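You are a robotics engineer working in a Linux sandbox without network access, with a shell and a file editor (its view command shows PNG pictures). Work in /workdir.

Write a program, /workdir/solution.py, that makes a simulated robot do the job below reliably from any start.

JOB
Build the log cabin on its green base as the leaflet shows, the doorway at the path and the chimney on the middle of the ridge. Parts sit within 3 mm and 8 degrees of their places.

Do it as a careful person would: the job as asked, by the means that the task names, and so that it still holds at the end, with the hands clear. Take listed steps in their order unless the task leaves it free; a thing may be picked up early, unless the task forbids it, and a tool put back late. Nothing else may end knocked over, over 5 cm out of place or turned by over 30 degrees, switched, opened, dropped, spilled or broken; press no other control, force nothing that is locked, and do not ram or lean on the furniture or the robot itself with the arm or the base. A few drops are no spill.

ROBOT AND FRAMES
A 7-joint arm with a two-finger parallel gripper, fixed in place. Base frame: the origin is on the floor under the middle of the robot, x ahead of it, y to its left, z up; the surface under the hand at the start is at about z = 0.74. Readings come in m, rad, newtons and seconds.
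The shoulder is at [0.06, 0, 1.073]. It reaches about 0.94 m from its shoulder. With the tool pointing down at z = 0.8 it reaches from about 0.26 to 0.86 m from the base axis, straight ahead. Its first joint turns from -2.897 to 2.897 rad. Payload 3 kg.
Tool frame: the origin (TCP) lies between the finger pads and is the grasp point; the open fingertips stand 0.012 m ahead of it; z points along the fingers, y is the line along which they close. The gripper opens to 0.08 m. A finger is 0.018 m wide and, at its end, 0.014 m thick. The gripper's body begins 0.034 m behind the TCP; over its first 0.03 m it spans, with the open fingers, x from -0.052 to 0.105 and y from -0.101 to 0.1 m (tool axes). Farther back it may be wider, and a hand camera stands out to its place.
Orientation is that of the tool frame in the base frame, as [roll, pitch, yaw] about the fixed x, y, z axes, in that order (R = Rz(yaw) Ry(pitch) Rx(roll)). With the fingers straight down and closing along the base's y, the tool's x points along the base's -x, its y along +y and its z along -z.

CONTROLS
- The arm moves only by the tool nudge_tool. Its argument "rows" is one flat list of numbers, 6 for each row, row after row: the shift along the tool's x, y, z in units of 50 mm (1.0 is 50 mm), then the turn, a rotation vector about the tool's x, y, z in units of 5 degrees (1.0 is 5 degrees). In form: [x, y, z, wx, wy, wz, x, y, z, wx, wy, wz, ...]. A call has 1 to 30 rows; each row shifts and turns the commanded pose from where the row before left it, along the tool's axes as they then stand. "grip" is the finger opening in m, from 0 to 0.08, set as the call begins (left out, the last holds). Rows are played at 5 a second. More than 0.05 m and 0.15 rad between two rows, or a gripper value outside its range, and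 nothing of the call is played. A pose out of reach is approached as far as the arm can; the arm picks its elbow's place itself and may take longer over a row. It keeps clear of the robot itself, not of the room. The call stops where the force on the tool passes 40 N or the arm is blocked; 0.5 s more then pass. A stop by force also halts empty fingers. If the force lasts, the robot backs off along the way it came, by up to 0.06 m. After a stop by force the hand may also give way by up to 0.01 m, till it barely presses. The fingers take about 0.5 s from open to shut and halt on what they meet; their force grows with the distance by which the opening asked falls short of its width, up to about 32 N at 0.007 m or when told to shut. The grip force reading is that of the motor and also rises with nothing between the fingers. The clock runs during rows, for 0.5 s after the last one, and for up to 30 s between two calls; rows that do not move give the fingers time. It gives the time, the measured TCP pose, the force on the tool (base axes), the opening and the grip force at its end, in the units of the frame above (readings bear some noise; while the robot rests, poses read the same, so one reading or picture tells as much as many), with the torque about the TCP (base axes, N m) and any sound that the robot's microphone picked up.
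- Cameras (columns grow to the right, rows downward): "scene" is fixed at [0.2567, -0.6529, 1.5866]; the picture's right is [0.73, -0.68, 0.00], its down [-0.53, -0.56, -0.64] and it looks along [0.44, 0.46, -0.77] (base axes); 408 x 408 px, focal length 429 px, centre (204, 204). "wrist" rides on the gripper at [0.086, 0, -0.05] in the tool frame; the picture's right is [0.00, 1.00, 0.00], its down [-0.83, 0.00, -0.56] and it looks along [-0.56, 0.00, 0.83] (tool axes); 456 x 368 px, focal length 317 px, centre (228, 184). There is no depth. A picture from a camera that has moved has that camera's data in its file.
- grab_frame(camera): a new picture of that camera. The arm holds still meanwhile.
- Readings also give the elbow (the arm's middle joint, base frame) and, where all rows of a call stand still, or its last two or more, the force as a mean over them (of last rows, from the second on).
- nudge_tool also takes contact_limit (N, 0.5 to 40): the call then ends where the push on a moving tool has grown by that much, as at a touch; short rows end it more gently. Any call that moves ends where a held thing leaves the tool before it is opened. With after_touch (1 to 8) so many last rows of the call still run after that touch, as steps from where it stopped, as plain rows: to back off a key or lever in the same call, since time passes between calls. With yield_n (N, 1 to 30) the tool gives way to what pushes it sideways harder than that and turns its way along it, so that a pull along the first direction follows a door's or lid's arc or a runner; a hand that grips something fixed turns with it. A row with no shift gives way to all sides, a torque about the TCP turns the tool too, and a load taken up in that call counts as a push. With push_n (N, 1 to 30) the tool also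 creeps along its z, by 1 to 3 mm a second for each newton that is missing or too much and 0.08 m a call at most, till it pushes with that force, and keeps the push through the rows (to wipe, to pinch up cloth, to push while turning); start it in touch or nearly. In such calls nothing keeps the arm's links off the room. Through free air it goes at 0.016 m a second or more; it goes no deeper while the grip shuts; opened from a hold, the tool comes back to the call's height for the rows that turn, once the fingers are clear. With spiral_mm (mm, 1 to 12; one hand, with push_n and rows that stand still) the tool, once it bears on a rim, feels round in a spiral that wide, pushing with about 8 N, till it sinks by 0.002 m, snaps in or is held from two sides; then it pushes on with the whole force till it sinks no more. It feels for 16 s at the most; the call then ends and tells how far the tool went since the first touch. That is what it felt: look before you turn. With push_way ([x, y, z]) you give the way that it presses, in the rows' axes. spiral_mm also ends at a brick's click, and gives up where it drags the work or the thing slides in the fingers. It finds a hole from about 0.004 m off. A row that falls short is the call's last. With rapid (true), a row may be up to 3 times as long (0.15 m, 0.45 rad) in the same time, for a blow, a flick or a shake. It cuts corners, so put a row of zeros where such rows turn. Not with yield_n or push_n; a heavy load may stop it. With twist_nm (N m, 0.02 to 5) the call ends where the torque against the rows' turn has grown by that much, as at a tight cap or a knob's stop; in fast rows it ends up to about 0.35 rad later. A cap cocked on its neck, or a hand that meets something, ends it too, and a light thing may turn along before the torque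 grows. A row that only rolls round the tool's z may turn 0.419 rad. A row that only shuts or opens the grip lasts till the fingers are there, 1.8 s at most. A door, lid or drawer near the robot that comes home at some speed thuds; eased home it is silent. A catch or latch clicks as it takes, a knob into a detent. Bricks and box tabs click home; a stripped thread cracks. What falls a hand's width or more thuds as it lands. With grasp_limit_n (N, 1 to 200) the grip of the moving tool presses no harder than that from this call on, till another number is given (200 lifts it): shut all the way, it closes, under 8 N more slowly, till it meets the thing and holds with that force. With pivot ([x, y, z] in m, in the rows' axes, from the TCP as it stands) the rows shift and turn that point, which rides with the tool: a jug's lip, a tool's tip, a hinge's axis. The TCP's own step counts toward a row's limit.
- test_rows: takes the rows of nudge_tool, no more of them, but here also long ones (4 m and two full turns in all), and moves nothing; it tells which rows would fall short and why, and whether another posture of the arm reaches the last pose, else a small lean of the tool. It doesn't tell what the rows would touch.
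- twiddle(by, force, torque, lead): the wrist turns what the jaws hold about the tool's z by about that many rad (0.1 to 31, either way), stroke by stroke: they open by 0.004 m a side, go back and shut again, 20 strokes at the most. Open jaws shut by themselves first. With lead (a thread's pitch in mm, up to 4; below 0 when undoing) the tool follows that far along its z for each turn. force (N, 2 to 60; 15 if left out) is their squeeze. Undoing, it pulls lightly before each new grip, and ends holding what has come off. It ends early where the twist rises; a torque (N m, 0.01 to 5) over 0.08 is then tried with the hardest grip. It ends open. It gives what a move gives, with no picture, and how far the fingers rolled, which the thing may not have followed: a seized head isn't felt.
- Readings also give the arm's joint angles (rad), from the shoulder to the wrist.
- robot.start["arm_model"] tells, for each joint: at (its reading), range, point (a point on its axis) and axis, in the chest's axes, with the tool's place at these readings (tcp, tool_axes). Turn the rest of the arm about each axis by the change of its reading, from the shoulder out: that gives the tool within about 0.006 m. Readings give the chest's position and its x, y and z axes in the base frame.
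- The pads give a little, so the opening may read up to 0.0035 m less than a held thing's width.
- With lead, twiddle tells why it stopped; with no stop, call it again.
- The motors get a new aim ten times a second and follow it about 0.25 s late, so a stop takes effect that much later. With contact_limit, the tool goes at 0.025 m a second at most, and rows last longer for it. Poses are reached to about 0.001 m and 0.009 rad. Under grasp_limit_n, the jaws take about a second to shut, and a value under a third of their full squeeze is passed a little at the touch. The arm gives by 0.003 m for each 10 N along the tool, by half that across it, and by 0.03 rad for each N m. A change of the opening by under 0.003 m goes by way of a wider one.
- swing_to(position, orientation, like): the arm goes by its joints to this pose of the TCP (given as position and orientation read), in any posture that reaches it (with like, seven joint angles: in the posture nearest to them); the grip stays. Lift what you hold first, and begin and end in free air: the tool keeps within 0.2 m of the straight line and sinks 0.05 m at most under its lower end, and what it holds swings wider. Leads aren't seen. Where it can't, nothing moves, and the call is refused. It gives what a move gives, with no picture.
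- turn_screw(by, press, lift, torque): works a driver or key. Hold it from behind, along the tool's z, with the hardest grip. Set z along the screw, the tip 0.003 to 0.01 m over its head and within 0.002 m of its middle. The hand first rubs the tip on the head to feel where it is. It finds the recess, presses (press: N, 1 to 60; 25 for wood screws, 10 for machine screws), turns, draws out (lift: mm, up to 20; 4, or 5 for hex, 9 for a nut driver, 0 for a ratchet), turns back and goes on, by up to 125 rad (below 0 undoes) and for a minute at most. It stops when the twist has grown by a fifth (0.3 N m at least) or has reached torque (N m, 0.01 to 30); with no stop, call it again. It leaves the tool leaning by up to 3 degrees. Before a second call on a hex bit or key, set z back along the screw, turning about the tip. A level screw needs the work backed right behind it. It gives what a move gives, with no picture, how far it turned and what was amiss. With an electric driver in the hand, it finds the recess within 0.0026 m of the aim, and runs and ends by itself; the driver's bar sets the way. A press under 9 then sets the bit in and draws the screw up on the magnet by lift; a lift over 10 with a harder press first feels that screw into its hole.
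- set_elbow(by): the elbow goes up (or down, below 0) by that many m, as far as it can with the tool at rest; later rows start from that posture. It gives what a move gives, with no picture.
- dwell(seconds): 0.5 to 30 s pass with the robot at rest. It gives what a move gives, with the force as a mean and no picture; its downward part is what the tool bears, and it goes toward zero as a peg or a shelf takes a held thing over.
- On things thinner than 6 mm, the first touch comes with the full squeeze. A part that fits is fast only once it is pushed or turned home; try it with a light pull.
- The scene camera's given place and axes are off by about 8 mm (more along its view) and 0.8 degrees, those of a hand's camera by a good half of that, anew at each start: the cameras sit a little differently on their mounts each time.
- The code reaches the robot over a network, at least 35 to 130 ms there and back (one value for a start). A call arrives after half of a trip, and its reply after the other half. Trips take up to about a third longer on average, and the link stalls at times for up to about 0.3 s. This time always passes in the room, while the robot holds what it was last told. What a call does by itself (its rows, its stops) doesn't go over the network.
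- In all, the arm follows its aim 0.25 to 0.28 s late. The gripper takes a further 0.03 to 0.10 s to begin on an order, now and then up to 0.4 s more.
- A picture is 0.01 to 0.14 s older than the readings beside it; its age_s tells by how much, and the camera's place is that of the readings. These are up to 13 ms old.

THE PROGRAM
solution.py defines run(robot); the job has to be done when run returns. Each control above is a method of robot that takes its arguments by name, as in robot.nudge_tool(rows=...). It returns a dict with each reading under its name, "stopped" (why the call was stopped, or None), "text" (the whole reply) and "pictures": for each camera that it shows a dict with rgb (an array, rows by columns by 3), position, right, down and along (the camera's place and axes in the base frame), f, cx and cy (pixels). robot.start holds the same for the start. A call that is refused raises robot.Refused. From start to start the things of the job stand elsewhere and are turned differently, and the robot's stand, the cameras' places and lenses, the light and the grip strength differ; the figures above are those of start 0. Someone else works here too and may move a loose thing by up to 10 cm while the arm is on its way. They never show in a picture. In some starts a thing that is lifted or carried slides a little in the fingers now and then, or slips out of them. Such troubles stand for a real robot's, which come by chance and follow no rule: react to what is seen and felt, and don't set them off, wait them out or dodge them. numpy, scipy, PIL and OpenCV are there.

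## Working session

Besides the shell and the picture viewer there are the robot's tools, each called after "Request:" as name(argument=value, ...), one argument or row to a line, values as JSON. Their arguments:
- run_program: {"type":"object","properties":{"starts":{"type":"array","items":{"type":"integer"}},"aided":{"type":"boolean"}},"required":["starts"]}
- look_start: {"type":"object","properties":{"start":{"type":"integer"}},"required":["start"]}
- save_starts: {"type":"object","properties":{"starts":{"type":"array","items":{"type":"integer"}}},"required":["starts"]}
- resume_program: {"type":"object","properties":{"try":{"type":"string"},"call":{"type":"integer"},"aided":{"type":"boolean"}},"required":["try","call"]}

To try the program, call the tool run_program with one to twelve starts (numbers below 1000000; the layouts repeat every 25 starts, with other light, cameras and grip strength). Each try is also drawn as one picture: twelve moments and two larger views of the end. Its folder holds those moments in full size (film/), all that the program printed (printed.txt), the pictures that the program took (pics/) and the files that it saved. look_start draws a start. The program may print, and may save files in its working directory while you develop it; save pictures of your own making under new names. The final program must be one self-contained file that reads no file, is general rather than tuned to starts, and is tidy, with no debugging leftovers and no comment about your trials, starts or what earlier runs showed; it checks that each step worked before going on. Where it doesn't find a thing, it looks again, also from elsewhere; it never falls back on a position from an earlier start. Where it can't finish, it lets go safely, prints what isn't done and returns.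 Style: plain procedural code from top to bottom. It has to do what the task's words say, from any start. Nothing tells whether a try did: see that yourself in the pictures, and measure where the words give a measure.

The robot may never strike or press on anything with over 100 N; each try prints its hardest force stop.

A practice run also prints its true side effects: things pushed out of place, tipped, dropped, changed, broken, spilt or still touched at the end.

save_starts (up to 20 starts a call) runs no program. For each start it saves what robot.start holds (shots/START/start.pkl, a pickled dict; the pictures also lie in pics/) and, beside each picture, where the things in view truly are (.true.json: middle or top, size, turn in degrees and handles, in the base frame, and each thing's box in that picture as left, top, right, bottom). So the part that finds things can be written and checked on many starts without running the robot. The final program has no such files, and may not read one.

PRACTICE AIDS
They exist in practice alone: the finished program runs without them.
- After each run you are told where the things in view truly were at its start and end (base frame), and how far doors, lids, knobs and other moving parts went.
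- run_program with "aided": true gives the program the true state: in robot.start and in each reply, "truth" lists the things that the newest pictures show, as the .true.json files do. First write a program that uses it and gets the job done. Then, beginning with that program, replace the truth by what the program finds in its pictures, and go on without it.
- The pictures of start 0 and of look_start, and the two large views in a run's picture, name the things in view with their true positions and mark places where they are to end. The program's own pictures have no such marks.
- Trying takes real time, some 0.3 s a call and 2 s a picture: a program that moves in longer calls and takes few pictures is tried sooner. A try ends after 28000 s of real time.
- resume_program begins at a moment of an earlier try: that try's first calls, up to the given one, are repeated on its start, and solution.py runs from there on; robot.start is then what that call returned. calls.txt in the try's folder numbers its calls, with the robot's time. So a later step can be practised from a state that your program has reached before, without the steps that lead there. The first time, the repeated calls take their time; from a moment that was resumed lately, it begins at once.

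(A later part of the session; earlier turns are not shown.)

View /workdir/runs/046_start159/film.png

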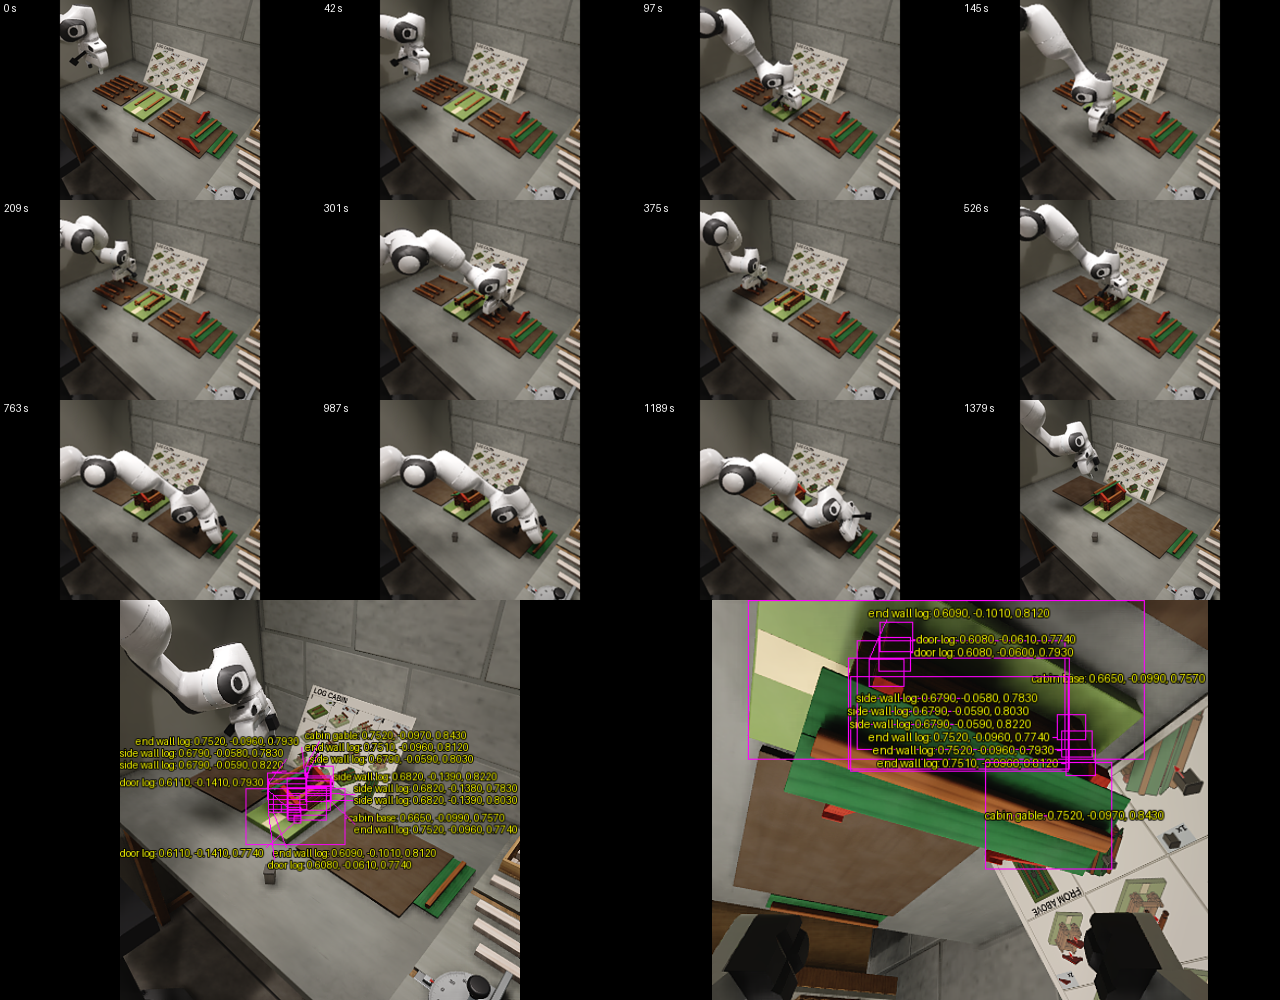

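```bash
cd /workdir && wc -l src/*.py && cat src/70_move.py
```

```text
  270 src/10_kit.py
  248 src/20_arm.py
  276 src/30_see.py
   81 src/40_base.py
  221 src/50_find.py
   77 src/55_survey.py
  319 src/60_plan.py
  264 src/70_move.py
  169 src/80_run.py
 1925 total
# ---------------------------------------------------------------- moving a part

def other_lies(world, part):
    """The part's pose and the others that it could be mistaken for."""
    pose, shape = part["pose"], part["shape"]
    guesses = [resting(world, shape, pose), resting(world, shape, pose @ (BY_ENDS if part["kind"] == "chimney" else ON_SIDE))]
    return [pose] + [guess for guess in guesses if abs(guess[2, 3] - pose[2, 3]) < 5 * MM]


def holding(world, grasp):
    """Whether the fingers stand as far apart as this grasp needs."""
    return -4 * MM < world["reading"]["gripper_width"] - grasp["width"] < 1.5 * MM + grasp["slack"]


def look_closely(world, part):
    """Refits the part to a new picture. Tells whether it lies as expected."""
    view, shape = snap(world), part["shape"]
    score, pose = best_fit(world, part["kind"], other_lies(world, part), [view], (12, 8, 5, 3, 2), part)
    settled = resting(world, shape, pose)
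    if abs(apply(settled, shape["corners"]) - apply(pose, shape["corners"])).max() < 3 * MM:
        pose = fit(shape, settled, [view], (5, 3, 2), leeway(5, 5, 0.1, 0.1, 0.1, 5, inverse(settled)),
                   hulls(neighbours(world, shape, pose[:3, 3], part)))
    debug(world, "close", view, part["kind"], pose, part["pose"], score)
    distance, angle = gap_between(part["pose"], pose)
    if score < (0.45 if world["failed"] else 0.6):
        world["doubt"] = pose[:3, 3]
        return False
    part["pose"] = pose
    return distance < 4 * MM and angle < 7 * DEG


def still_there(world, part):
    """Whether a new picture shows the part where it was seen last."""
    view = snap(world)
    score, pose = best_fit(world, part["kind"], [part["pose"]], [view], (4, 2), part)
    debug(world, "close", view, part["kind"], pose, part["pose"], score)
    return score > (0.7 if part["shape"]["radius"] > 0.05 else 0.5) and gap_between(part["pose"], pose)[0] < 3 * MM


def approach(world, goal, opening):
    """Lowers the open fingers to the goal, gently. Tells whether nothing was in their way."""
    ready = goal @ shift(z=-22 * MM)
    if play(world, straight(world["aim"], ready, 15 * MM) + [ready]) and steer(world, ready, finger_points(opening), 1.2 * MM):
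        play(world, [world["aim"] @ shift(z=depth * MM) for depth in (4, 7, 10, 13, 16, 18, 19.5, 21, 22)], contact_limit=5)
    return gap_between(goal, world["tool"])[0] < 3.7 * MM


def note_failure(world, part, pose):
    """Rules out this tool pose for now, and has the part sought afresh."""
    world["failed"].append(pose)
    world["doubt"] = part["pose"][:3, 3]
    part["doubted"] = True


def reach_for(world, move):
    """Brings the open fingers round the part. Tells whether they are there."""
    part, grasp = move["part"], move["grasp"]
    part["pose"] = move["start"]
    free = travel(world, part["pose"] @ grasp["pose"] @ shift(z=-HOVER), grip=move["opening"])
    for second_time in (False, True):
        if free and not look_closely(world, part):
            if world["doubt"] is None:
                return False
            break
        if not free or not approach(world, part["pose"] @ grasp["pose"], move["opening"]):
            break
        if second_time or grasp["slack"] or still_there(world, part):
            return True
        withdraw(world)
    log("   blocked", step_between(part["pose"] @ grasp["pose"], world["tool"]) / U, world["reading"]["wrist_force"], (world["reading"]["stopped"] or "")[:40])
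    note_failure(world, part, move["start"] @ grasp["pose"])
    return False


def withdraw(world):
    slide(world, -world["aim"][:3, 2] * HOVER, 10 * MM)


def pick_up(world, move):
    """Grips the part and lifts it. Tells whether it is in the hand."""
    part, grasp = move["part"], move["grasp"]
    if reach_for(world, move):
        miss = step_between(part["pose"] @ grasp["pose"], world["tool"]) * (1, 0, 1, 0, 1, 0)
        set_grip(world, 0)
        log("   width", world["reading"]["gripper_width"], world["reading"]["wrist_force"], (miss / U)[[0, 2]], (step_between(part["pose"] @ grasp["pose"], world["tool"]) / U)[[0, 2]], quiet=holding(world, grasp))
        if holding(world, grasp):
            forget(world, part)
            world.update(held=part, hold=inverse(stepped(grasp["pose"], miss)), failed=[])
            slide(world, (0, 0, 25 * MM), 6 * MM)
            return True
        set_grip(world, move["opening"])
        note_failure(world, part, move["start"] @ grasp["pose"])
    withdraw(world)
    return False


def stroke(world, move):
    """Draws or tips a part with the fingertips, which leaves it to be found anew."""
    part, path = move["part"], move["path"]
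    planned = part["pose"]
    there = travel(world, path[0] @ shift(z=-HOVER), grip=move["opening"])
    if there and look_closely(world, part):
        path = [shift(*(part["pose"] - planned)[:3, 3]) @ pose for pose in path]
        if approach(world, path[0], move["opening"]):
            play(world, path[1:], **move["options"])
            part["pose"] = path[-1] @ inverse(path[0]) @ part["pose"]
        log("   stroke", (world["tool"] - path[-1])[:3, 3] / MM, world["reading"]["wrist_force"], (world["reading"]["stopped"] or "")[:60])
        world["aim"] = world["tool"]
        withdraw(world)
    elif there and world["doubt"] is None:
        return
    note_failure(world, part, move["path"][0])


def measure_hold(world, grasp):
    """Sees how the held part sits between the fingers, where its weight may have made it sink and tip.

    Gives the view and the score of the fit.
    """
    view, shape, hold, tool = snap(world), world["held"]["shape"], world["hold"], world["tool"]
    holds = [hold, inverse(grasp["square"])] if grasp["slack"] else [hold]
    down = -tool[2, :3] * (1, 0, 1)
    tipping = np.clip(np.cross(hold[:3, 3], down)[1] / (12 * MM), -1, 1)
    fits = []
    for pitch, depth, doubt, start in product((0, 6, 13, 22), (0, 3, 8), (0.3, 2), holds):
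        stiffness = leeway(doubt, 0.5, 5, 0.1 + grasp["slack"] / MM, 2, 0.3, inverse(hold))
        guess = tool @ shift(*depth * MM * down) @ turn(y=tipping * pitch * DEG) @ start
        pose = fit(shape, guess, [view], (8, 5, 3, 2) if pitch + depth + doubt > 1 else (4, 3, 2), stiffness)
        fits.append((agreement(shape, pose, [view]) - 0.005 * (pitch + depth + 5 * doubt), pose))
    score, pose = max(fits, key=lambda entry: entry[0])
    debug(world, "hold", view, world["held"]["kind"], pose, tool @ hold, score)
    if score > 0.35:
        world["hold"] = inverse(tool) @ pose
    return view, score


def height_over(world, goal):
    return (world["tool"] @ world["hold"] - goal)[2, 3]


def lower(world, goal, above, below):
    """Lowers the held part on to the goal until it touches. Gives how far above the goal that was."""
    ready = shift(z=above) @ goal @ inverse(world["hold"])
    load = apply(world["hold"], world["held"]["shape"]["corners"])
    if play(world, straight(world["aim"], ready, 3 * MM) + [ready], contact_limit=5) and steer(world, ready, load, 0.6 * MM):
        slide(world, (0, 0, -above - below), 1.2 * MM, contact_limit=4)
    log("   seat", step_between(goal, world["tool"] @ world["hold"]) / U, world["reading"]["wrist_force"], world["reading"]["gripper_width"], (world["reading"]["stopped"] or "free")[-50:])
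    return height_over(world, goal)


def likeliest_offset(misses):
    """Where the notches most likely mesh, given the offsets at which they did not."""
    offsets = grid(np.linspace(-3, 3, 25), np.linspace(-3, 3, 25)) * MM
    chances = np.exp(-np.hypot(np.linalg.norm(offsets, axis=1), 0.7 * MM) / (0.6 * MM))
    for miss in misses:
        chances *= 1 - 0.5 * ramp(abs(offsets - miss).max(1), MM, 0.3 * MM)
    return offsets[np.argmax(chances)]


def rub(world, goal):
    """Rubs the held part lightly over the logs towards the goal, so that it sinks in where the notches mesh.

    Gives how far above the goal it ends.
    """
    world["aim"] = world["tool"]
    way = (goal - world["tool"] @ world["hold"])[:3, 3] * (1, 1, 0)
    path = straight(world["tool"], shift(*way) @ world["tool"], 0.25 * MM)
    play(world, path + path[-1:] * 2, push_n=2, push_way=(-world["tool"][2, :3]).tolist())
    world["aim"] = world["tool"]
    if height_over(world, goal) < 3.2 * MM:
        slide(world, (0, 0, -7 * MM), 1.2 * MM, contact_limit=3)
    log("   rub", step_between(goal, world["tool"] @ world["hold"]) / U, world["reading"]["wrist_force"])
    return height_over(world, goal)


def seat(world, grasp, goal):
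    """Sets the held part into its place on the cabin. Tells whether it has sunk in there."""
    part, misses = world["held"], []
    notched = part["kind"] not in ("roof panel", "chimney")
    if part["kind"] == "roof panel":
        # Set down a little way up the slope, it clears the gables' lips and then slides down to them.
        goal = goal @ shift(y=3 * MM * np.sign(goal[2, 1]))
    for _ in range(8):
        view, score = measure_hold(world, grasp)
        if score < 0.3 and not misses or base_misfit(world, view, [(part["shape"]["hull"], world["tool"] @ world["hold"])]) > 0.12:
            return False
        for rubbing in (False, True, True, True) if notched else (False,):
            target = goal @ shift(*likeliest_offset(misses))
            height = rub(world, target) if rubbing else lower(world, target, 7 * MM, 5 * MM)
            if height < -4 * MM or height > 12 * MM or not holding(world, grasp):
                return False
            if height < 2.3 * MM:
                centre(world, shift(z=height + 0.3 * MM) @ goal)
                return True
            misses.append(step_between(shift(z=height) @ goal, world["tool"] @ world["hold"])[:2])
        slide(world, (0, 0, 5 * MM), 5 * MM)
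    return False


def centre(world, goal):
    """Eases the seated part, and the logs under it within their play, towards the goal."""
    for _ in range(3):
        error = (goal - world["tool"] @ world["hold"])[:3, 3]
        if np.linalg.norm(error[:2]) < 0.8 * MM or not slide(world, 0.7 * error, MM, contact_limit=4):
            break
    log("   centred", step_between(goal, world["tool"] @ world["hold"]) / U, quiet=True)


def release(world, pile):
    """Lets go of the held part, which joins the loose or the built ones, and withdraws."""
    part = world["held"]
    part["pose"] = world["tool"] @ world["hold"]
    set_grip(world, min(world["reading"]["gripper_width"] + 9 * MM, WIDE_OPEN))
    world[pile].append(part)
    world["held"] = None
    withdraw(world)


def set_aside(world, move):
    """Puts the held part down beside the cabin, making up for the way it sits in the fingers where there is room for that."""
    part, grasp = move["part"], move["grasp"]
    measure_hold(world, grasp)
    goals = spare_poses(world, part, UPRIGHT) if move["final"] else [move["goal"]]
    goal = best_access(world, part, goals, dict(grasp, pose=inverse(world["hold"]) @ shift(z=-3 * MM)), (0,))[1]
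    if goal is None:
        goal = move["start" if move["final"] else "goal"] @ grasp["pose"] @ world["hold"]
        points = apply(goal, part["shape"]["samples"][:, 0])
        goal = shift(z=max(0, *ground(world, points) - points[:, 2])) @ goal
    if holding(world, grasp):
        travel(world, shift(z=1.5 * SAG) @ goal @ inverse(world["hold"]))
    if holding(world, grasp):
        measure_hold(world, grasp)
        if lower(world, goal, 8 * MM, 15 * MM) < 25 * MM:
            release(world, "loose")


def let_go(world):
    """Puts down a part that sits in the fingers in an unknown way, feeling for the table on a free spot."""
    part = world["held"]
    spot = free_spots(world, part)[0]
    height = 2 * part["shape"]["radius"] + HOVER
    if travel(world, shift(*spot) @ shift(z=height) @ turn(z=heading(spot)) @ DOWN):
        slide(world, (0, 0, TIP + 2 * MM - height), 4 * MM, contact_limit=3)
    release(world, "loose")


def deliver(world, move):
    """Carries the held part to its goal; if it will not go in there, to a free spot. Tells whether it is at its goal."""
    grasp = move["grasp"]
    if move["final"]:
        if travel(world, shift(z=2 * SAG) @ move["goal"] @ inverse(world["hold"])) and seat(world, grasp, move["goal"]):
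            release(world, "built")
            return True
        slide(world, (0, 0, 25 * MM), 8 * MM)
    if holding(world, grasp):
        log("   aside", world["reading"]["gripper_width"])
        set_aside(world, move)
    log("   DROPPED", world["reading"]["clock"], world["tool"][:3, 3] / MM, world["reading"]["gripper_width"], quiet=not world["held"])
    arrived = not move["final"] and not world["held"]
    if world["held"] and world["reading"]["gripper_width"] > 2 * MM:
        let_go(world)
    world.update(held=None, doubt=world["tool"][:3, 3])
    move["part"]["doubted"] = True
    return arrived
```

```bash
cd /workdir && cat src/80_run.py; cat build.sh res.sh ev.sh lg.sh
```

```text
# ---------------------------------------------------------------- the job

def view_base(world, ahead, distance, yaw, tilt):
    away = world["room"][:3, 0]
    return look(world, world["base"]["pose"][:3, 3] + ahead * away, distance, heading(away) + yaw * DEG, tilt * DEG)


def sight_base(world):
    """Finds the base roughly from high above. Gives the view that shows it, or None."""
    last = world["base"]["pose"]
    for yaw, distance in ((0, 0.38), (0, 0.5), (60, 0.5), (-60, 0.5)):
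        view = view_base(world, 0, distance, yaw, 18)
        poses = spot_base(view, last[2, 3])
        if poses:
            move_base(world, min(poses, key=lambda pose: gap_between(pose, last)[1]) if world["built"] else poses[0])
            fit_base(world, [view], (10, 6, 3))
            return view
    return None


def place_room(world):
    """Puts the leaflet and the workbench where they roughly stand to the base, rather too near than too far."""
    middle = world["base"]["pose"] @ shift(-15 * MM, 0, -LAWN * MM)
    world["room"] = middle @ turn(z=np.pi * (middle[:2, 0] @ middle[:2, 3] < 0)) @ shift(0.175)
    world["leaflet"]["pose"] = world["room"] @ shift(-15 * MM)
    world["workbench"]["pose"] = world["room"] @ shift(y=40 * MM - HALF_TABLE)


def guess_base(world):
    """Finds the base roughly in the scene picture, or else by looking around."""
    picture = world["robot"].start["pictures"]["scene"]
    view = make_view(picture, colour_cast([picture["rgb"]]))
    for bearing in (0, 35, -35, None):
        poses = spot_base(view, world["table"] + LAWN * MM)
        if poses or bearing is None:
            break
        view = look(world, apply(turn(z=bearing * DEG), (0.55, 0, world["table"])), 0.45, bearing * DEG, 10 * DEG)
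    if poses:
        world["base"]["pose"] = poses[0]
        place_room(world)


def find_base(world):
    """Finds the base, and on it the camera's true seat on the hand. Gives the views of it, or None."""
    guess_base(world)
    for _ in range(4):
        views = [sight_base(world)]
        if not views[0]:
            continue
        place_room(world)
        for stance in ((0, 0.25, 80, 28), (-0.06, 0.15, 170, 22), (0.06, 0.15, 20, 46),
                       (0, 0.25, -80, 28), (-0.06, 0.15, 0, 10)):
            views.append(view_base(world, *stance))
            fit_mount(world, views, (16, 10, 6, 3, 2))
        log("cal", np.array([[base_misfit(world, view), agreement(SHAPES["base"], world["base"]["pose"], [view])] for view in views]).T.ravel())
        if all(base_misfit(world, view) < 0.03 or agreement(SHAPES["base"], world["base"]["pose"], [view]) > 0.7
               for view in views):
            world["table"] = world["base"]["pose"][2, 3] - LAWN * MM
            place_room(world)
            return views
        world["mount"] = np.eye(4)
        world["base"]["pose"][2, 3] = world["table"] + LAWN * MM
    return None


def follow_base(world):
    """Finds the base anew, in case it has been moved."""
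    view = sight_base(world)
    if view:
        fit_base(world, [view, view_base(world, 0, 0.27, -80, 28), view_base(world, 0, 0.27, 80, 28)], (10, 6, 3, 2))
    debug(world, "FOLLOW", view, "base", world["base"]["pose"])


def clear_doubt(world):
    """Searches the place where something may have changed, if there is one."""
    if world["doubt"] is not None:
        search(world, world["doubt"])
        world["doubt"] = None


def in_place(world, number, views):
    """Refits the built part with this number to the views. Tells whether it is where the leaflet has it."""
    part = world["built"][number]
    goal = world["base"]["pose"] @ STEPS[number][1]
    goal = min((goal @ alike for alike in part["shape"]["alike"]), key=lambda pose: gap_between(pose, part["pose"])[1])
    part["score"], pose = best_fit(world, part["kind"], [goal, part["pose"], shift(z=4.5 * MM) @ goal], views, (8, 5, 3, 2), part)
    debug(world, "check", views[-1], part["kind"], pose, goal, part["score"], views[0], quiet=number < len(world["built"]) - 1)
    if part["score"] < 0.45:
        return False
    part["pose"] = pose
    distance, angle = gap_between(goal, pose)
    lifted = (apply(pose, part["shape"]["corners"]) - apply(goal, part["shape"]["corners"]))[:, 2].max()
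    return distance < 2.4 * MM and angle < 6 * DEG and lifted < 3 * MM


def check_cabin(world):
    """Looks whether the base and the newest parts are in place. Parts that are not count as loose again."""
    views = [snap(world)] if world["doubt"] is None else []
    for yaw in (80, -80, 0):
        views.append(view_base(world, 0, 0.27 + 0.004 * len(world["built"]), yaw, 28))
        if yaw == 80 and base_misfit(world, views[-1]) > 0.03:
            follow_base(world)
            views, world["doubt"] = [snap(world)], world["base"]["pose"][:3, 3]
        clear_doubt(world)
        wrong = [number for number in range(len(world["built"]))[-3:] if not in_place(world, number, views)]
        if not wrong:
            return
    world["loose"] += [part for part in world["built"][wrong[0]:] if part["score"] >= 0.45]
    world["built"] = world["built"][:wrong[0]]
    if not all_found(world):
        world["doubt"] = world["base"]["pose"][:3, 3]
    log("   WRONG", wrong)


def build(world):
    """Moves parts until the cabin stands, no move is left, or too many moves have gone into one step."""
    moves = [0] * len(STEPS)
    while len(world["built"]) < len(STEPS) and max(moves) < 24:
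        moves[len(world["built"])] += 1
        clear_doubt(world)
        move = plan_move(world)
        if move is None:
            world.update(loose=[dict(part, doubted=True) for part in world["loose"]], failed=[])
            find_parts(world, survey(world, 0, 0.34))
            search(world, world["base"]["pose"][:3, 3])
            move = plan_move(world)
        if move is None:
            return
        log(len(world["built"]), move["part"]["kind"], "t", world["reading"]["clock"], "from", move["part"]["pose"][:3, 3] / MM, move["part"]["pose"][2, :3], *(["stroke", (move["path"][-1] - move["path"][0])[:3, 3] / MM, move["path"][0][:3, 2]] if "path" in move else ["grasp", move["grasp"]["pose"][:3, 3] / MM, move["grasp"]["pose"][:3, 2], round(move["opening"] / MM), move["goal"][2, :3], move["final"]]))
        if "path" in move:
            stroke(world, move)
        elif pick_up(world, move) and (not deliver(world, move) or move["final"]):
            check_cabin(world)


def take_stock(world):
    """Finds the base, its surroundings and the parts. Tells whether the base is there."""
    base_views = find_base(world)
    if base_views is None:
        return False
    views = survey(world, 0, 0.36)
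    fit_leaflet(world, base_views + views)
    find_workbench(world, views)
    find_boards(world, views)
    find_parts(world, views)
    debug(world, "survey", views + base_views)
    search_table(world, 70, 0.3)
    log("found", len(world["loose"]), "mount", step_between(np.eye(4), world["mount"]) / U, world["base"]["pose"][:3, 3] / MM)
    return True


def run(robot):
    world = new_world(robot)
    try:
        if take_stock(world):
            build(world)
            view_base(world, 0, 0.35, 80, 28)
        else:
            print("The base was not found.")
    except robot.Refused as refusal:
        print("A move was refused:", refusal)
        log("REFUSED", traceback.format_exc())
        if world["held"]:
            let_go(world)
    debug(world, "finish", None)
    if len(world["built"]) == len(STEPS):
        print("The cabin is built.")
    else:
        print("Not done. Still to be placed:", ", ".join(kind for kind, _ in STEPS[len(world["built"]):]))
#!/bin/bash
# build.sh [extra files...]: joins src/[0-9]*.py (+ extras) into solution.py; without extras the log()/debug() lines are left out
cd /workdir; python3 - "$@" <<'P'
import sys,glob,re
fs=sorted(glob.glob('src/[0-9]*.py'))
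code='\n\n\n'.join(open(f).read().strip('\n') for f in fs)+'\n'
clean=re.sub(r'(?m)^ +(log|debug)\(.*\n','',code)
open('core.py','w').write(clean)
open('solution.py','w').write(code+''.join('\n\n'+open(f).read() for f in sys.argv[1:]) if sys.argv[1:] else clean)
P
#!/bin/bash
# res.sh RUN I  < experiment(w) source : builds a solution.py that resumes from debug entry I
cd /workdir; (cat x_dbg.py x_res.py; echo "RES_RUN,RES_I='$1',$2"; cat) > tmp/x_both.py; ./build.sh tmp/x_both.py; python3 tmp/callat.py $1 $2
#!/bin/bash
# very compact event list
for r in "$@"; do echo "== $r"; /workdir/lg.sh $r | grep -v "^cal\|^found\|^END" | sed 's/ c[0-9]*=[0-9]*//g; s/ h[0-9]*=[0-9]*//g; s/ ?[0-9]*//g; s/ \(seen\|miss\|gone\) [a-z ]*\[[^]]*\] [0-9.]*//g; s/ leaning [a-z 0-9.-]*\[[^]]*\]//g; s/ k[0-9]*=[0-9]*//g; s/SHORT \[[^]]*\] \[[^]]*\]//g; s/stopped in row [0-9]*: the held thing left t[a-z]*//g' | cut -c1-150 | grep "\*\|DROP\|block\|FOLL\|FORCE\|WRONG" | tr '\n' ';' | cut -c1-${N:-1500}; echo; done
#!/bin/bash
# compact log: one line per move
f=/workdir/runs/$1/log.txt; [ "$1" = fake ] && f=/workdir/tmp/fake/log.txt
python3 - "$f" "$2" <<'PY'
import sys,re
L=[l.rstrip() for l in open(sys.argv[1]) if not l.startswith('~')]
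out=[];full=sys.argv[2]=='all'
def nums(s): return [float(x) for x in re.findall(r'-?\d+\.?\d*(?:e-?\d+)?',s)]
for l in L:
    w=l.split()
    if not w: continue
    if re.match(r'\d+ [a-z ]+ t ',l):
        n=nums(l);out.append('%d%s t%d (%d,%d)%s%s:'%(n[0],w[1][0],n[1],n[2],n[3],'' if n[7]**2>.9 else ' up%.1f,%.1f'%(n[5],n[6]),'' if w[-1]=='True' else '*'))
    elif not out or not l.startswith(' '): out.append(l[:400])
    elif len(w)>2 and w[1] in('close','hold','check'):
        n=nums(l);d=max(abs(x) for x in n[1:4]);a=max(abs(x) for x in n[4:7])
        out[-1]+=' %s%d=%d%s'%({'close':'c','hold':'h','check':'k'}[w[1]],n[0],n[7]*100,'(%.0f/%.0f)'%(d,a) if d>2.2 or a>4 else '')
    elif w[0] in('seat','rub'): out[-1]+=' %s%.1f'%(w[0][0].upper(),nums(l)[2])
    elif w[0]=='SHORT' and 'left the' in l: pass
    elif len(w)>1 and w[1]=='search': out[-1]+=' ?'+w[0]
    elif w[0]=='aside': out[-1]+=' aside'
    else: out[-1]+=' '+' '.join(w)[:150].replace('0.','.') if 0 else ' '+' '.join(w)[:200]
for o in out:
    if full or not re.fullmatch(r'\d+\w t\d+ \(\S+\): c\d+=\d+ c\d+=\d+ h\d+=\d+ S\S+ k\d+=\d+',o): print(o)
PY
```

```bash
cd /workdir && cat src/60_plan.py
```

```text
# ---------------------------------------------------------------- choosing the next move

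HOVER = 50 * MM     # the hand takes its close look from this far back
MOST_LEAN = 58 * DEG
BY_ENDS = turn(z=np.pi / 2)


def lean(poses):
    """Angle between the fingers and straight down."""
    return np.arccos(np.clip(-poses[..., 2, 2], -1, 1))


def both_ways(*angles):
    return sorted({sign * angle for angle in angles for sign in (1, -1)})


def along(*offsets, z=0):
    return [(x, 0, z) for x in offsets]


SQUARE = [(pitch, 0) for pitch in both_ways(0, 10, 20, 30, 40, 45, 50)]
ASKEW = list(product(both_ways(0, 20, 30), both_ways(8, 15, 21)))
STEEP = [(pitch, 0) for pitch in both_ways(60, 90, 125, 135, 180)]


def grasps(kind, frame, width, centres, depths, leans, cost=0):
    """Tool poses on a part. The fingers close along the frame's y; the first centre and depth are the best.

    A grasp is steady enough to build with if it is square, nearly upright, and shows the camera the part's end.
    The slack is what a grasp needs in extra opening where it is askew.
    """
    found, shape = [], SHAPES[kind]
    for centre, depth, (pitch, roll) in product(centres, depths, leans):
        square = shift(*np.array(centre) * MM) @ frame @ turn(y=pitch * DEG) @ shift(z=depth * MM) @ DOWN
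        x, _, z = apply(inverse(square), shape["samples"][:, 0]).T
        covered = TIP - z[abs(x) < 9 * MM].min()
        pose = square @ shift(z=TIP - covered / 2) @ turn(x=roll * DEG) @ shift(z=covered / 2 - TIP)
        slack = covered * np.sin(abs(roll) * DEG)
        room = [min(outside(solid, apply(pose, points)).min() for solid in shape["hull"])
                for points in (HAND_BODY, finger_points((width + 5) * MM + slack))]
        x, _, z = apply(inverse(pose), shape["corners"]).T
        if room[0] > 10 * MM and room[1] > 0.5 * MM and covered > (3.9 + width / 2 * np.sin(abs(roll) * DEG)) * MM:
            found.append({"pose": pose, "square": square, "width": width * MM, "slack": slack,
                          "steady": cost == roll == 0 and lean(pose) < 21 * DEG and (x + 0.07 * z).max() < 78 * MM,
                          "cost": cost + np.linalg.norm(np.subtract(centre, centres[0])) / 25
                          + abs(depth - depths[0]) / 4 + abs(pitch) / 15 + abs(roll) / 5})
    return found


GRASPS = {
    "side log": grasps("side log", UPRIGHT, 14, along(-20, -35, -50, 0, 20, 50, 80), (6, 9, 12, 14.5), SQUARE + ASKEW)
    + grasps("side log", ON_SIDE, 19, along(-20, -50, 0, 20, 50), (8, 11, 14.5), SQUARE + ASKEW),
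    "end log": grasps("end log", UPRIGHT, 14, along(0, -10, 10, -20, 20, -50, 50), (6, 9, 12, 14.5), SQUARE + ASKEW)
    + grasps("end log", ON_SIDE, 19, along(0, -10, 10, -20, 20), (8, 11, 14.5), SQUARE + ASKEW),
    "door log": grasps("door log", BY_ENDS, 42, along(0), (6, 8, 11, 14.5), SQUARE + STEEP)
    + grasps("door log", UPRIGHT, 14, along(0, -14, 14), (6, 9, 12), SQUARE + ASKEW + STEEP, cost=2)
    + grasps("door log", ON_SIDE, 19, along(-14, 14), (8, 11), SQUARE + ASKEW, cost=4),
    "gable": grasps("gable", UPRIGHT, 14, along(0) + along(-20, 20, z=-6) + along(-40, 40, z=-10), (7, 12, 17),
                    SQUARE + ASKEW)
    + grasps("gable", ON_SIDE, APEX, along(0), (12, 10, 15), SQUARE + ASKEW),
    "roof panel": grasps("roof panel", UPRIGHT, 13, along(-28, -45, 0, 25, 50, -70, 70, z=5), (7, 9.5, 12, 14),
                         SQUARE + ASKEW)
    + grasps("roof panel", OVERTURNED @ BY_ENDS, 11, along(55.5, z=-8.5), (11.2,), [(10, 0), (-10, 0)])
    + grasps("roof panel", OVERTURNED @ BY_ENDS, 11, along(55.5, z=-15.2), (11,), [(80, 0), (-80, 0)]),
    "chimney": grasps("chimney", BY_ENDS, 27, along(0, z=14), (3, 7), SQUARE + ASKEW + STEEP)
    + grasps("chimney", UPRIGHT, 30, along(0, z=14), (3, 7), SQUARE + ASKEW + STEEP)
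    + grasps("chimney", BY_ENDS, 24, along(0, z=-10), (5, 8), STEEP, cost=1)
    + grasps("chimney", UPRIGHT, 28, along(0, z=-14), (5, 8), STEEP, cost=1),
}

# The ways to set a part down for a better grasp, the most helpful first. From a slight tilt it rights itself.
HELPFUL_LIES = {
    "side log": [UPRIGHT, ON_END, ON_SIDE],
    "end log": [UPRIGHT, ON_END, ON_SIDE],
    "door log": [UPRIGHT, turn(x=15 * DEG), ON_SIDE, ON_END],
    "gable": [UPRIGHT],
    "roof panel": [UPRIGHT, turn(x=70 * DEG)],
    "chimney": [UPRIGHT, turn(x=10 * DEG), turn(y=10 * DEG), ON_SIDE, ON_END, OVERTURNED],
}

# Parts that cannot be righted from lying flat are first propped like this on the edge of a board (y points off it).
PROPPED = {
    "gable": shift(0, 16.5 * MM, -BOARD * MM) @ turn(x=62 * DEG) @ shift(0, 7.1 * MM, APEX / 2 * MM),
    "roof panel": shift(0, 18 * MM, -BOARD * MM) @ turn(x=136 * DEG) @ shift(0, 32.3 * MM, 1.5 * MM),
}


def hand_fits(world, pose, opening, part):
    """Whether the hand can come to this pose and leave it again, and has not failed there before."""
    way = [pose @ shift(z=-back) for back in (0, HOVER / 2, HOVER)]
    return (all(reachable(world, step) for step in way)
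            and all(clearance(world, apply(step, finger_points(opening)) + (0, 0, MM), part) > 1.4 * MM
                    and clearance(world, apply(step, HAND_BODY), part) > 4 * MM for step in way)
            and all(clearance(world, knuckle_points(world, step)) > 10 * MM for step in way)
            and all(abs(apply(pose, HAND_BODY) - apply(failed, HAND_BODY)).max() > 8 * MM for failed in world["failed"]))


def best_access(world, part, poses, grasp, gaps):
    """The easiest way to have the grasp on the part at one of the poses: cost, pose and opening."""
    options = [(np.inf, None, None)]
    for pose in (pose @ alike for pose in poses for alike in part["shape"]["alike"]):
        if lean(pose @ grasp["pose"]) < MOST_LEAN:
            stretch, twist = arm_posture(world, pose @ grasp["pose"])[:2]
            cost = ramp(stretch, 0.67, 0.71) + ramp(abs(twist - 45 * DEG), 90 * DEG, 150 * DEG)
            for rank, opening in enumerate(grasp["width"] + grasp["slack"] + np.array(gaps) * MM):
                if cost + 0.5 * rank < options[-1][0] and hand_fits(world, pose @ grasp["pose"], opening, part):
                    options.append((cost + 0.5 * rank, pose, opening))
    return options[-1]


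def within_reach(world, part, pose, choices):
    """Those of the grasps with which the arm reaches the part at this pose, with the hand above the table. Cheapest first."""
    tools = (pose @ np.array(part["shape"]["alike"]))[:, None] @ np.array([grasp["pose"] for grasp in choices])
    heights = tools[..., 2, :3] @ HAND_BODY.T + tools[..., 2, 3:]
    possible = reachable(world, tools) & (lean(tools) < MOST_LEAN) & (heights.min(-1) > world["table"])
    return sorted(compress(choices, possible.any(0)), key=lambda grasp: grasp["cost"])


def taking(world, part, pose, grasp):
    return best_access(world, part, [pose], grasp, (5,) if grasp["slack"] else (20, 12, 7))


def best_move(world, parts, goals, choices):
    """The easiest way to bring one of the parts to one of the goals with one of the grasps, or None."""
    best, least = None, np.inf
    for grasp in sorted(choices, key=lambda grasp: grasp["cost"]):
        if grasp["cost"] >= least:
            break
        for part in parts:
            coming, start, opening = taking(world, part, part["pose"], grasp)
            if grasp["cost"] + coming < least:
                leaving, goal, _ = best_access(world, part, goals, grasp, (4,) if grasp["slack"] else (8,))
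                if grasp["cost"] + coming + leaving < least:
                    least = grasp["cost"] + coming + leaving
                    best = {"part": part, "grasp": grasp, "start": start, "opening": opening, "goal": goal, "final": False}
    return best


def free_spots(world, part):
    """Level places with room for the part and the hand, the best first."""
    spots = apply(world["room"], grid(np.arange(-0.48, -0.1, 0.02), np.arange(-0.4, 0.38, 0.02), (0,)))
    spots[:, 2] = ground(world, spots)
    taken = np.vstack([apply(thing["pose"], thing["shape"]["samples"][::9, 0])
                       for thing in [world["base"]] + others(world["loose"], part)])
    room = np.linalg.norm(spots[:, None, :2] - taken[:, :2], axis=2).min(1) - part["shape"]["radius"]
    room = np.minimum(room, 0.08)
    for angle in np.arange(12) * np.pi / 6:
        rim = spots + apply(turn(z=angle), (part["shape"]["radius"] + 8 * MM, 0, 0))
        room[abs(ground(world, rim) - spots[:, 2]) > MM] -= 0.02
    costs = (0.08 * np.linalg.norm(spots - part["pose"][:3, 3], axis=1) - room
             + 0.3 * np.maximum(abs(np.linalg.norm(spots[:, :2], axis=1) - 0.58) - 0.08, 0))
    chosen = []
    for spot in spots[np.argsort(costs)]:
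        if len(chosen) < 4 and all(np.linalg.norm(spot - other) > 0.08 for other in chosen):
            chosen.append(spot)
    return chosen


def spare_poses(world, part, lie):
    """The part in this lie on the free spots, turned every way, those across the arm's line first."""
    yaws = (np.array(sorted(np.arange(-180, 180, 22.5), key=abs)) - 90) * DEG
    return [level_pose(world, part["shape"], spot, heading(spot) + yaw, lie) for spot in free_spots(world, part) for yaw in yaws]


def plan_aside(world, part, lies):
    """A move that brings the part to a free spot, in the first of the lies from which it can be righted. Or None."""
    takes = [grasp for grasp in within_reach(world, part, part["pose"], GRASPS[part["kind"]])
             if taking(world, part, part["pose"], grasp)[2]]
    later = dict(world, loose=others(world["loose"], part))
    for rank, lie in enumerate(lies if takes else []):
        for goal in spare_poses(world, part, lie):
            move = best_move(world, [part], [goal], within_reach(world, part, goal, takes))
            if move and (rank == 0 or lie[2, 2] > 0.3 or plan_aside(later, dict(part, pose=goal), lies[:rank])):
                return move
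    return None


def plan_raise(world, part):
    """A stroke in which the pad of one finger tips a leaning gable on to its foot, or None."""
    pose = max((part["pose"] @ alike for alike in part["shape"]["alike"]), key=lambda pose: pose[2, 1])
    tilt = np.arctan2(pose[2, 1], pose[2, 2])
    if part["kind"] != "gable" or not 20 * DEG < tilt < 72 * DEG:
        return None
    hinge = pose @ shift(0, -7.1 * MM, -APEX / 2 * MM)
    arc = [apply(hinge @ turn(x=-angle), (0, 0, APEX * MM)) for angle in np.arange(0, tilt - 12 * DEG, 3 * DEG)]
    upright = hinge @ turn(x=-tilt)
    back = -5 * MM * upright[:3, 1]
    for roll, flip in product((12, 0), (0, np.pi)):
        hand = upright @ turn(x=roll * DEG) @ shift(0, WIDE_OPEN / 2, TIP - 4 * MM) @ turn(z=flip) @ DOWN
        path = [shift(*point - hinge[:3, 3]) @ hand for point in [arc[0] + back] + arc + [arc[-1] + back]]
        if all(hand_fits(world, tool, WIDE_OPEN, part) for tool in (path[0], path[-2])):
            return {"part": part, "path": path, "opening": WIDE_OPEN, "options": {"contact_limit": 8}}
    return None


def plan_righting(world, part):
    return plan_aside(world, part, HELPFUL_LIES[part["kind"]]) or plan_raise(world, part)


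def plan_prop(world, part):
    """A move that props a fallen part on the nearest edge of a board from where it can be righted, or None."""
    if part["kind"] not in PROPPED:
        return None
    goals = [board["pose"] @ turn(z=side * np.pi / 2) @ shift(offset, board["shape"]["corners"][:, 1 - side % 2].max())
             @ PROPPED[part["kind"]] for board, side, offset in product(world["boards"], range(4), (0, -0.05, 0.05))]
    for goal in sorted(goals, key=lambda goal: gap_between(goal, part["pose"])[0]):
        if clearance(world, apply(shift(z=5 * MM) @ goal, part["shape"]["samples"][::5, 0]), part) > 2 * MM:
            move = best_move(world, [part], [goal], GRASPS[part["kind"]])
            if move and plan_righting(dict(world, loose=others(world["loose"], part)), dict(part, pose=goal)):
                return move
    return None


def distance_between(first, second, lift=0.0):
    """Least distance from the first thing, lifted by so much, to the second."""
    points = apply(inverse(second["pose"]) @ shift(z=lift) @ first["pose"], first["shape"]["samples"][:, 0])
    return min(outside(solid, points).min() for solid in second["shape"]["hull"])


def overlaps(world, part, motions):
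    """After each motion, the share of the part that is in the way of something. It rides up on a board that it lies on."""
    points = apply(part["pose"], part["shape"]["samples"][::3, 0])
    boards = [board for board in world["boards"]
              if part["kind"] == "roof panel" or distance_between(part, board, -5 * MM) > -3 * MM]
    points = np.vstack([apply(motion, points) for motion in motions])
    things = others([world["leaflet"]] + world["loose"] + world["built"], part)
    blocked = ground(dict(world, boards=boards), points, things) - points[:, 2] > 5 * MM
    x, y, _ = apply(inverse(world["room"]), points).T
    off_table = (abs(y) > HALF_TABLE - 5 * MM) | (x < -0.53)
    return np.maximum(blocked.reshape(len(motions), -1).mean(1), off_table.reshape(len(motions), -1).any(1))


def drag_ways(world, part, spots):
    """The ways on which the part, pressed at one of the spots, can slide round other things, brushing them at most.

    Gives the cost and the motions of each way, the cheapest first.
    """
    axis = np.arange(-25, 26) * 10 * MM
    shifts = grid(axis, axis, (0,))
    motions = [shift(*step) for step in shifts]
    overlap = overlaps(world, part, motions)
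    overlap[np.linalg.norm(spots + shifts[:, None] - world["shoulder"], axis=2).min(1) > FINGER_REACH] = 1
    room = distance_transform_edt(overlap.reshape(len(axis), -1) == 0).ravel()
    links = KDTree(shifts).sparse_distance_matrix(KDTree(shifts), 15 * MM).tocsr()
    tolls = 12 + 20 / (room + 0.4) + 2000 * overlap
    costs, before = dijkstra(links.multiply(tolls), indices=len(shifts) // 2, return_predecessors=True)
    ways = {}
    for cell in np.argsort(costs):
        ways[cell] = ways.get(before[cell], []) + [motions[cell]]
    return [(costs[cell], way) for cell, way in ways.items() if overlap[cell] < 0.1 and len(way) > 2]


def grasp_cost(world, part, motions, most):
    """The cost of the cheapest grasp that takes the part after each of the motions; infinite if it is over the most."""
    poses = [motion @ part["pose"] for motion in motions]
    choices = [grasp for grasp in within_reach(world, part, poses[-1], GRASPS[part["kind"]]) if grasp["cost"] < most]
    poses = [resting(world, part["shape"], pose) for pose in poses if choices]
    return next((grasp["cost"] for grasp in choices if all(taking(world, part, pose, grasp)[2] for pose in poses)), np.inf)


def pressing_stroke(world, part, spot, way):
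    """A stroke in which the shut fingertips press on the part over the spot and take it along the way. Or None."""
    for pitch, yaw in product((0, 20, 35, 45, -20, -35, -45), (0, 15, -15, 30, -30, 60, -60, 90, -90, 120, 150, 180)):
        tool = turn(z=heading(spot) + yaw * DEG) @ turn(y=-pitch * DEG) @ DOWN
        tool = shift(*spot - apply(tool, (9 * MM * np.sign(pitch), 0, TIP))) @ tool
        tips = apply(tool, finger_points(0))
        tool = shift(z=(ground(world, tips, [part]) - tips[:, 2]).max()) @ tool
        poses = [motion @ tool for motion in way]
        if all(hand_fits(world, pose, 0, part) for pose in poses):
            path = [tool] * 6 + [pose for a, b in zip(poses, poses[1:]) for pose in straight(a, b, 3 * MM)]
            return {"part": part, "path": path, "opening": 0,
                    "options": {"push_n": 4, "push_way": (-tool[2, :3]).tolist(), "contact_limit": 12}}
    return None


def plan_drag(world, part):
    """A stroke in which the fingertips draw the part the first stretch of the way to where it is easy to grasp. Or None."""
    end = max(part["shape"]["corners"][:, 0].max() - 35 * MM, 0)
    spots = apply(part["pose"], along(*sorted(both_ways(0, 0.5 * end, end), key=abs)))
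    best, least = None, np.inf
    for cost, way in drag_ways(world, part, spots)[:800:2]:
        cost += grasp_cost(world, part, way[-2:], least - cost)
        for count, spot in product((13, 9, 5), spots) if cost < least else ():
            move = pressing_stroke(world, part, spot, way[:count][:-1:2] + way[:count][-1:])
            if move:
                best, least = move, cost
                break
    return best


def uncovered(world, parts):
    """Those of the parts that have no loose part lying on them."""
    return [part for part in parts
            if all(distance_between(part, other, 10 * MM) > -3 * MM for other in others(world["loose"], part))]


def plan_move(world):
    """The next move: the next part to its place, or else one that makes room for that. None if there is none."""
    kind, place = STEPS[len(world["built"])]
    site = make_thing("site", world["base"]["pose"])
    in_the_way = [part for part in world["loose"] if distance_between(part, site) < 0]
    wanted = in_the_way or [part for part in world["loose"] if part["kind"] == kind]
    if len(in_the_way) < 2 and all(part["kind"] == kind for part in wanted):
        steady = [grasp for grasp in GRASPS[kind] if grasp["steady"]]
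        move = best_move(world, uncovered(world, wanted), [world["base"]["pose"] @ place], steady)
        if move:
            return dict(move, final=True)
    crowding = [part for part in world["loose"]
                if any(distance_between(part, other) < 30 * MM for other in others(wanted, part))]
    for part in uncovered(world, wanted + crowding + (world["built"][-1:] if in_the_way else [])):
        move = (plan_righting(world, part) or plan_prop(world, part)
                or part["kind"] == "gable" and plan_aside(world, part, [ON_SIDE]))
        if move:
            return move
    for part in uncovered(world, wanted + crowding):
        move = plan_drag(world, part)
        if move:
            return move
    return None
```

```bash
cd /workdir && ./lg.sh 046_start159 | cut -c1-260 | head -30; grep -n "END" runs/046_start154/log.txt | cut -c1-200; ls runs/046_start154
```

```text
cal [0. 0. 0. 0. 0. 0. 0.83 0.89 0.84 0.89 0.87 0.78] 0 survey
found 19 mount [4. 0.9 2.6 0.2 0. 0.3] [680.5 -98.3 764.4]
11e t422 (652,-293): c45=88 c46=91 h47=67 S-0.3 k48=69 k49=68
12s t460 (593,203): c50=85 c51=88 SHORT [-0. 0.4 0. 2.1 -0. 0.7 -0.7] [655.1 -0.2 878.2] stopped in row 13: the held thing left t DROPPED 480.8 [654. 2.7 904.1] 0.0002 ?52 ?53 seen side log [632.8 129.4 758.7] 0.81 k54=67
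17r t677 (693,-593)*: c75=69(6/3)
17r t709 (696,-599)*: c76=83(6/3)
17r t733 (694,-593)*: c77=69(6/3)
17r t763 (696,-599)*: c78=83(7/3)
17r t791 (694,-593)*: c79=68(7/3)
17r t820 (698,-600)*: c80=82(7/3)
17r t846 (694,-593)*: c81=68(7/3)
17r t873 (698,-600)*: c82=83(7/3)
17r t902 (694,-593)*: c83=67(6/3)
17r t928 (696,-599)*: c84=83(6/3)
17r t957 (694,-593)*: c85=69(6/3)
17r t987 (697,-599)*: c86=83(6/3)
17r t1015 (694,-593)*: c87=67(7/3)
17r t1044 (698,-600)*: c88=82(7/3)
17r t1080 (694,-593)*: c89=67(6/3)
17r t1109 (697,-599)*: c90=83(7/3)
17r t1136 (694,-593)*: c91=68(7/3)
17r t1164 (698,-600)*: c92=83(7/3)
17r t1189 (694,-593)*: c93=68(7/3)
17r t1219 (697,-600)*: c94=83(7/3)
17r t1251 (693,-593)*: c95=68(6/3)
17r t1279 (697,-599)*: c96=83(6/3)
17r t1308 (694,-593)*: c97=68(7/3)
17r t1336 (698,-600)*: c98=82(7/3)
END 1379.1 end 0.48 [-0.2 0.2 0.] 0.9 | end 0.46 [-0.5 -0.3 -0.4] 1.1 | side 0.63 [0.3 -0.4 -0.1] 0.5 | side 0.49 [1. 2.1 -1.6] 0.1 | gabl 0.77 [-0.7 -0.3 0.3] 0.1 | gabl 0.83 [0.3 0.1 0.1] 0.2 | roof 0.79 [0. -0.8 -0.1] 0.5
779:END 2023.0 side 0.39 [0.1 -1.5 -0.2] 0.6 | side 0.26 [0.1 3.2 0.3] 2.4 | gabl 0.70 [-0.6 -0.1 0.2] 0.6 | gabl 0.63 [0.2 -0.3 0.1] 0.7 | roof 0.73 [-0.2 -0.3 0.1] 0.3 | roof 0.75 [0.6 0.2 0.3] 0.4 
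calls.txt
dbg.pkl
film
film.png
log.txt
pics
printed.txt
solution.py
```

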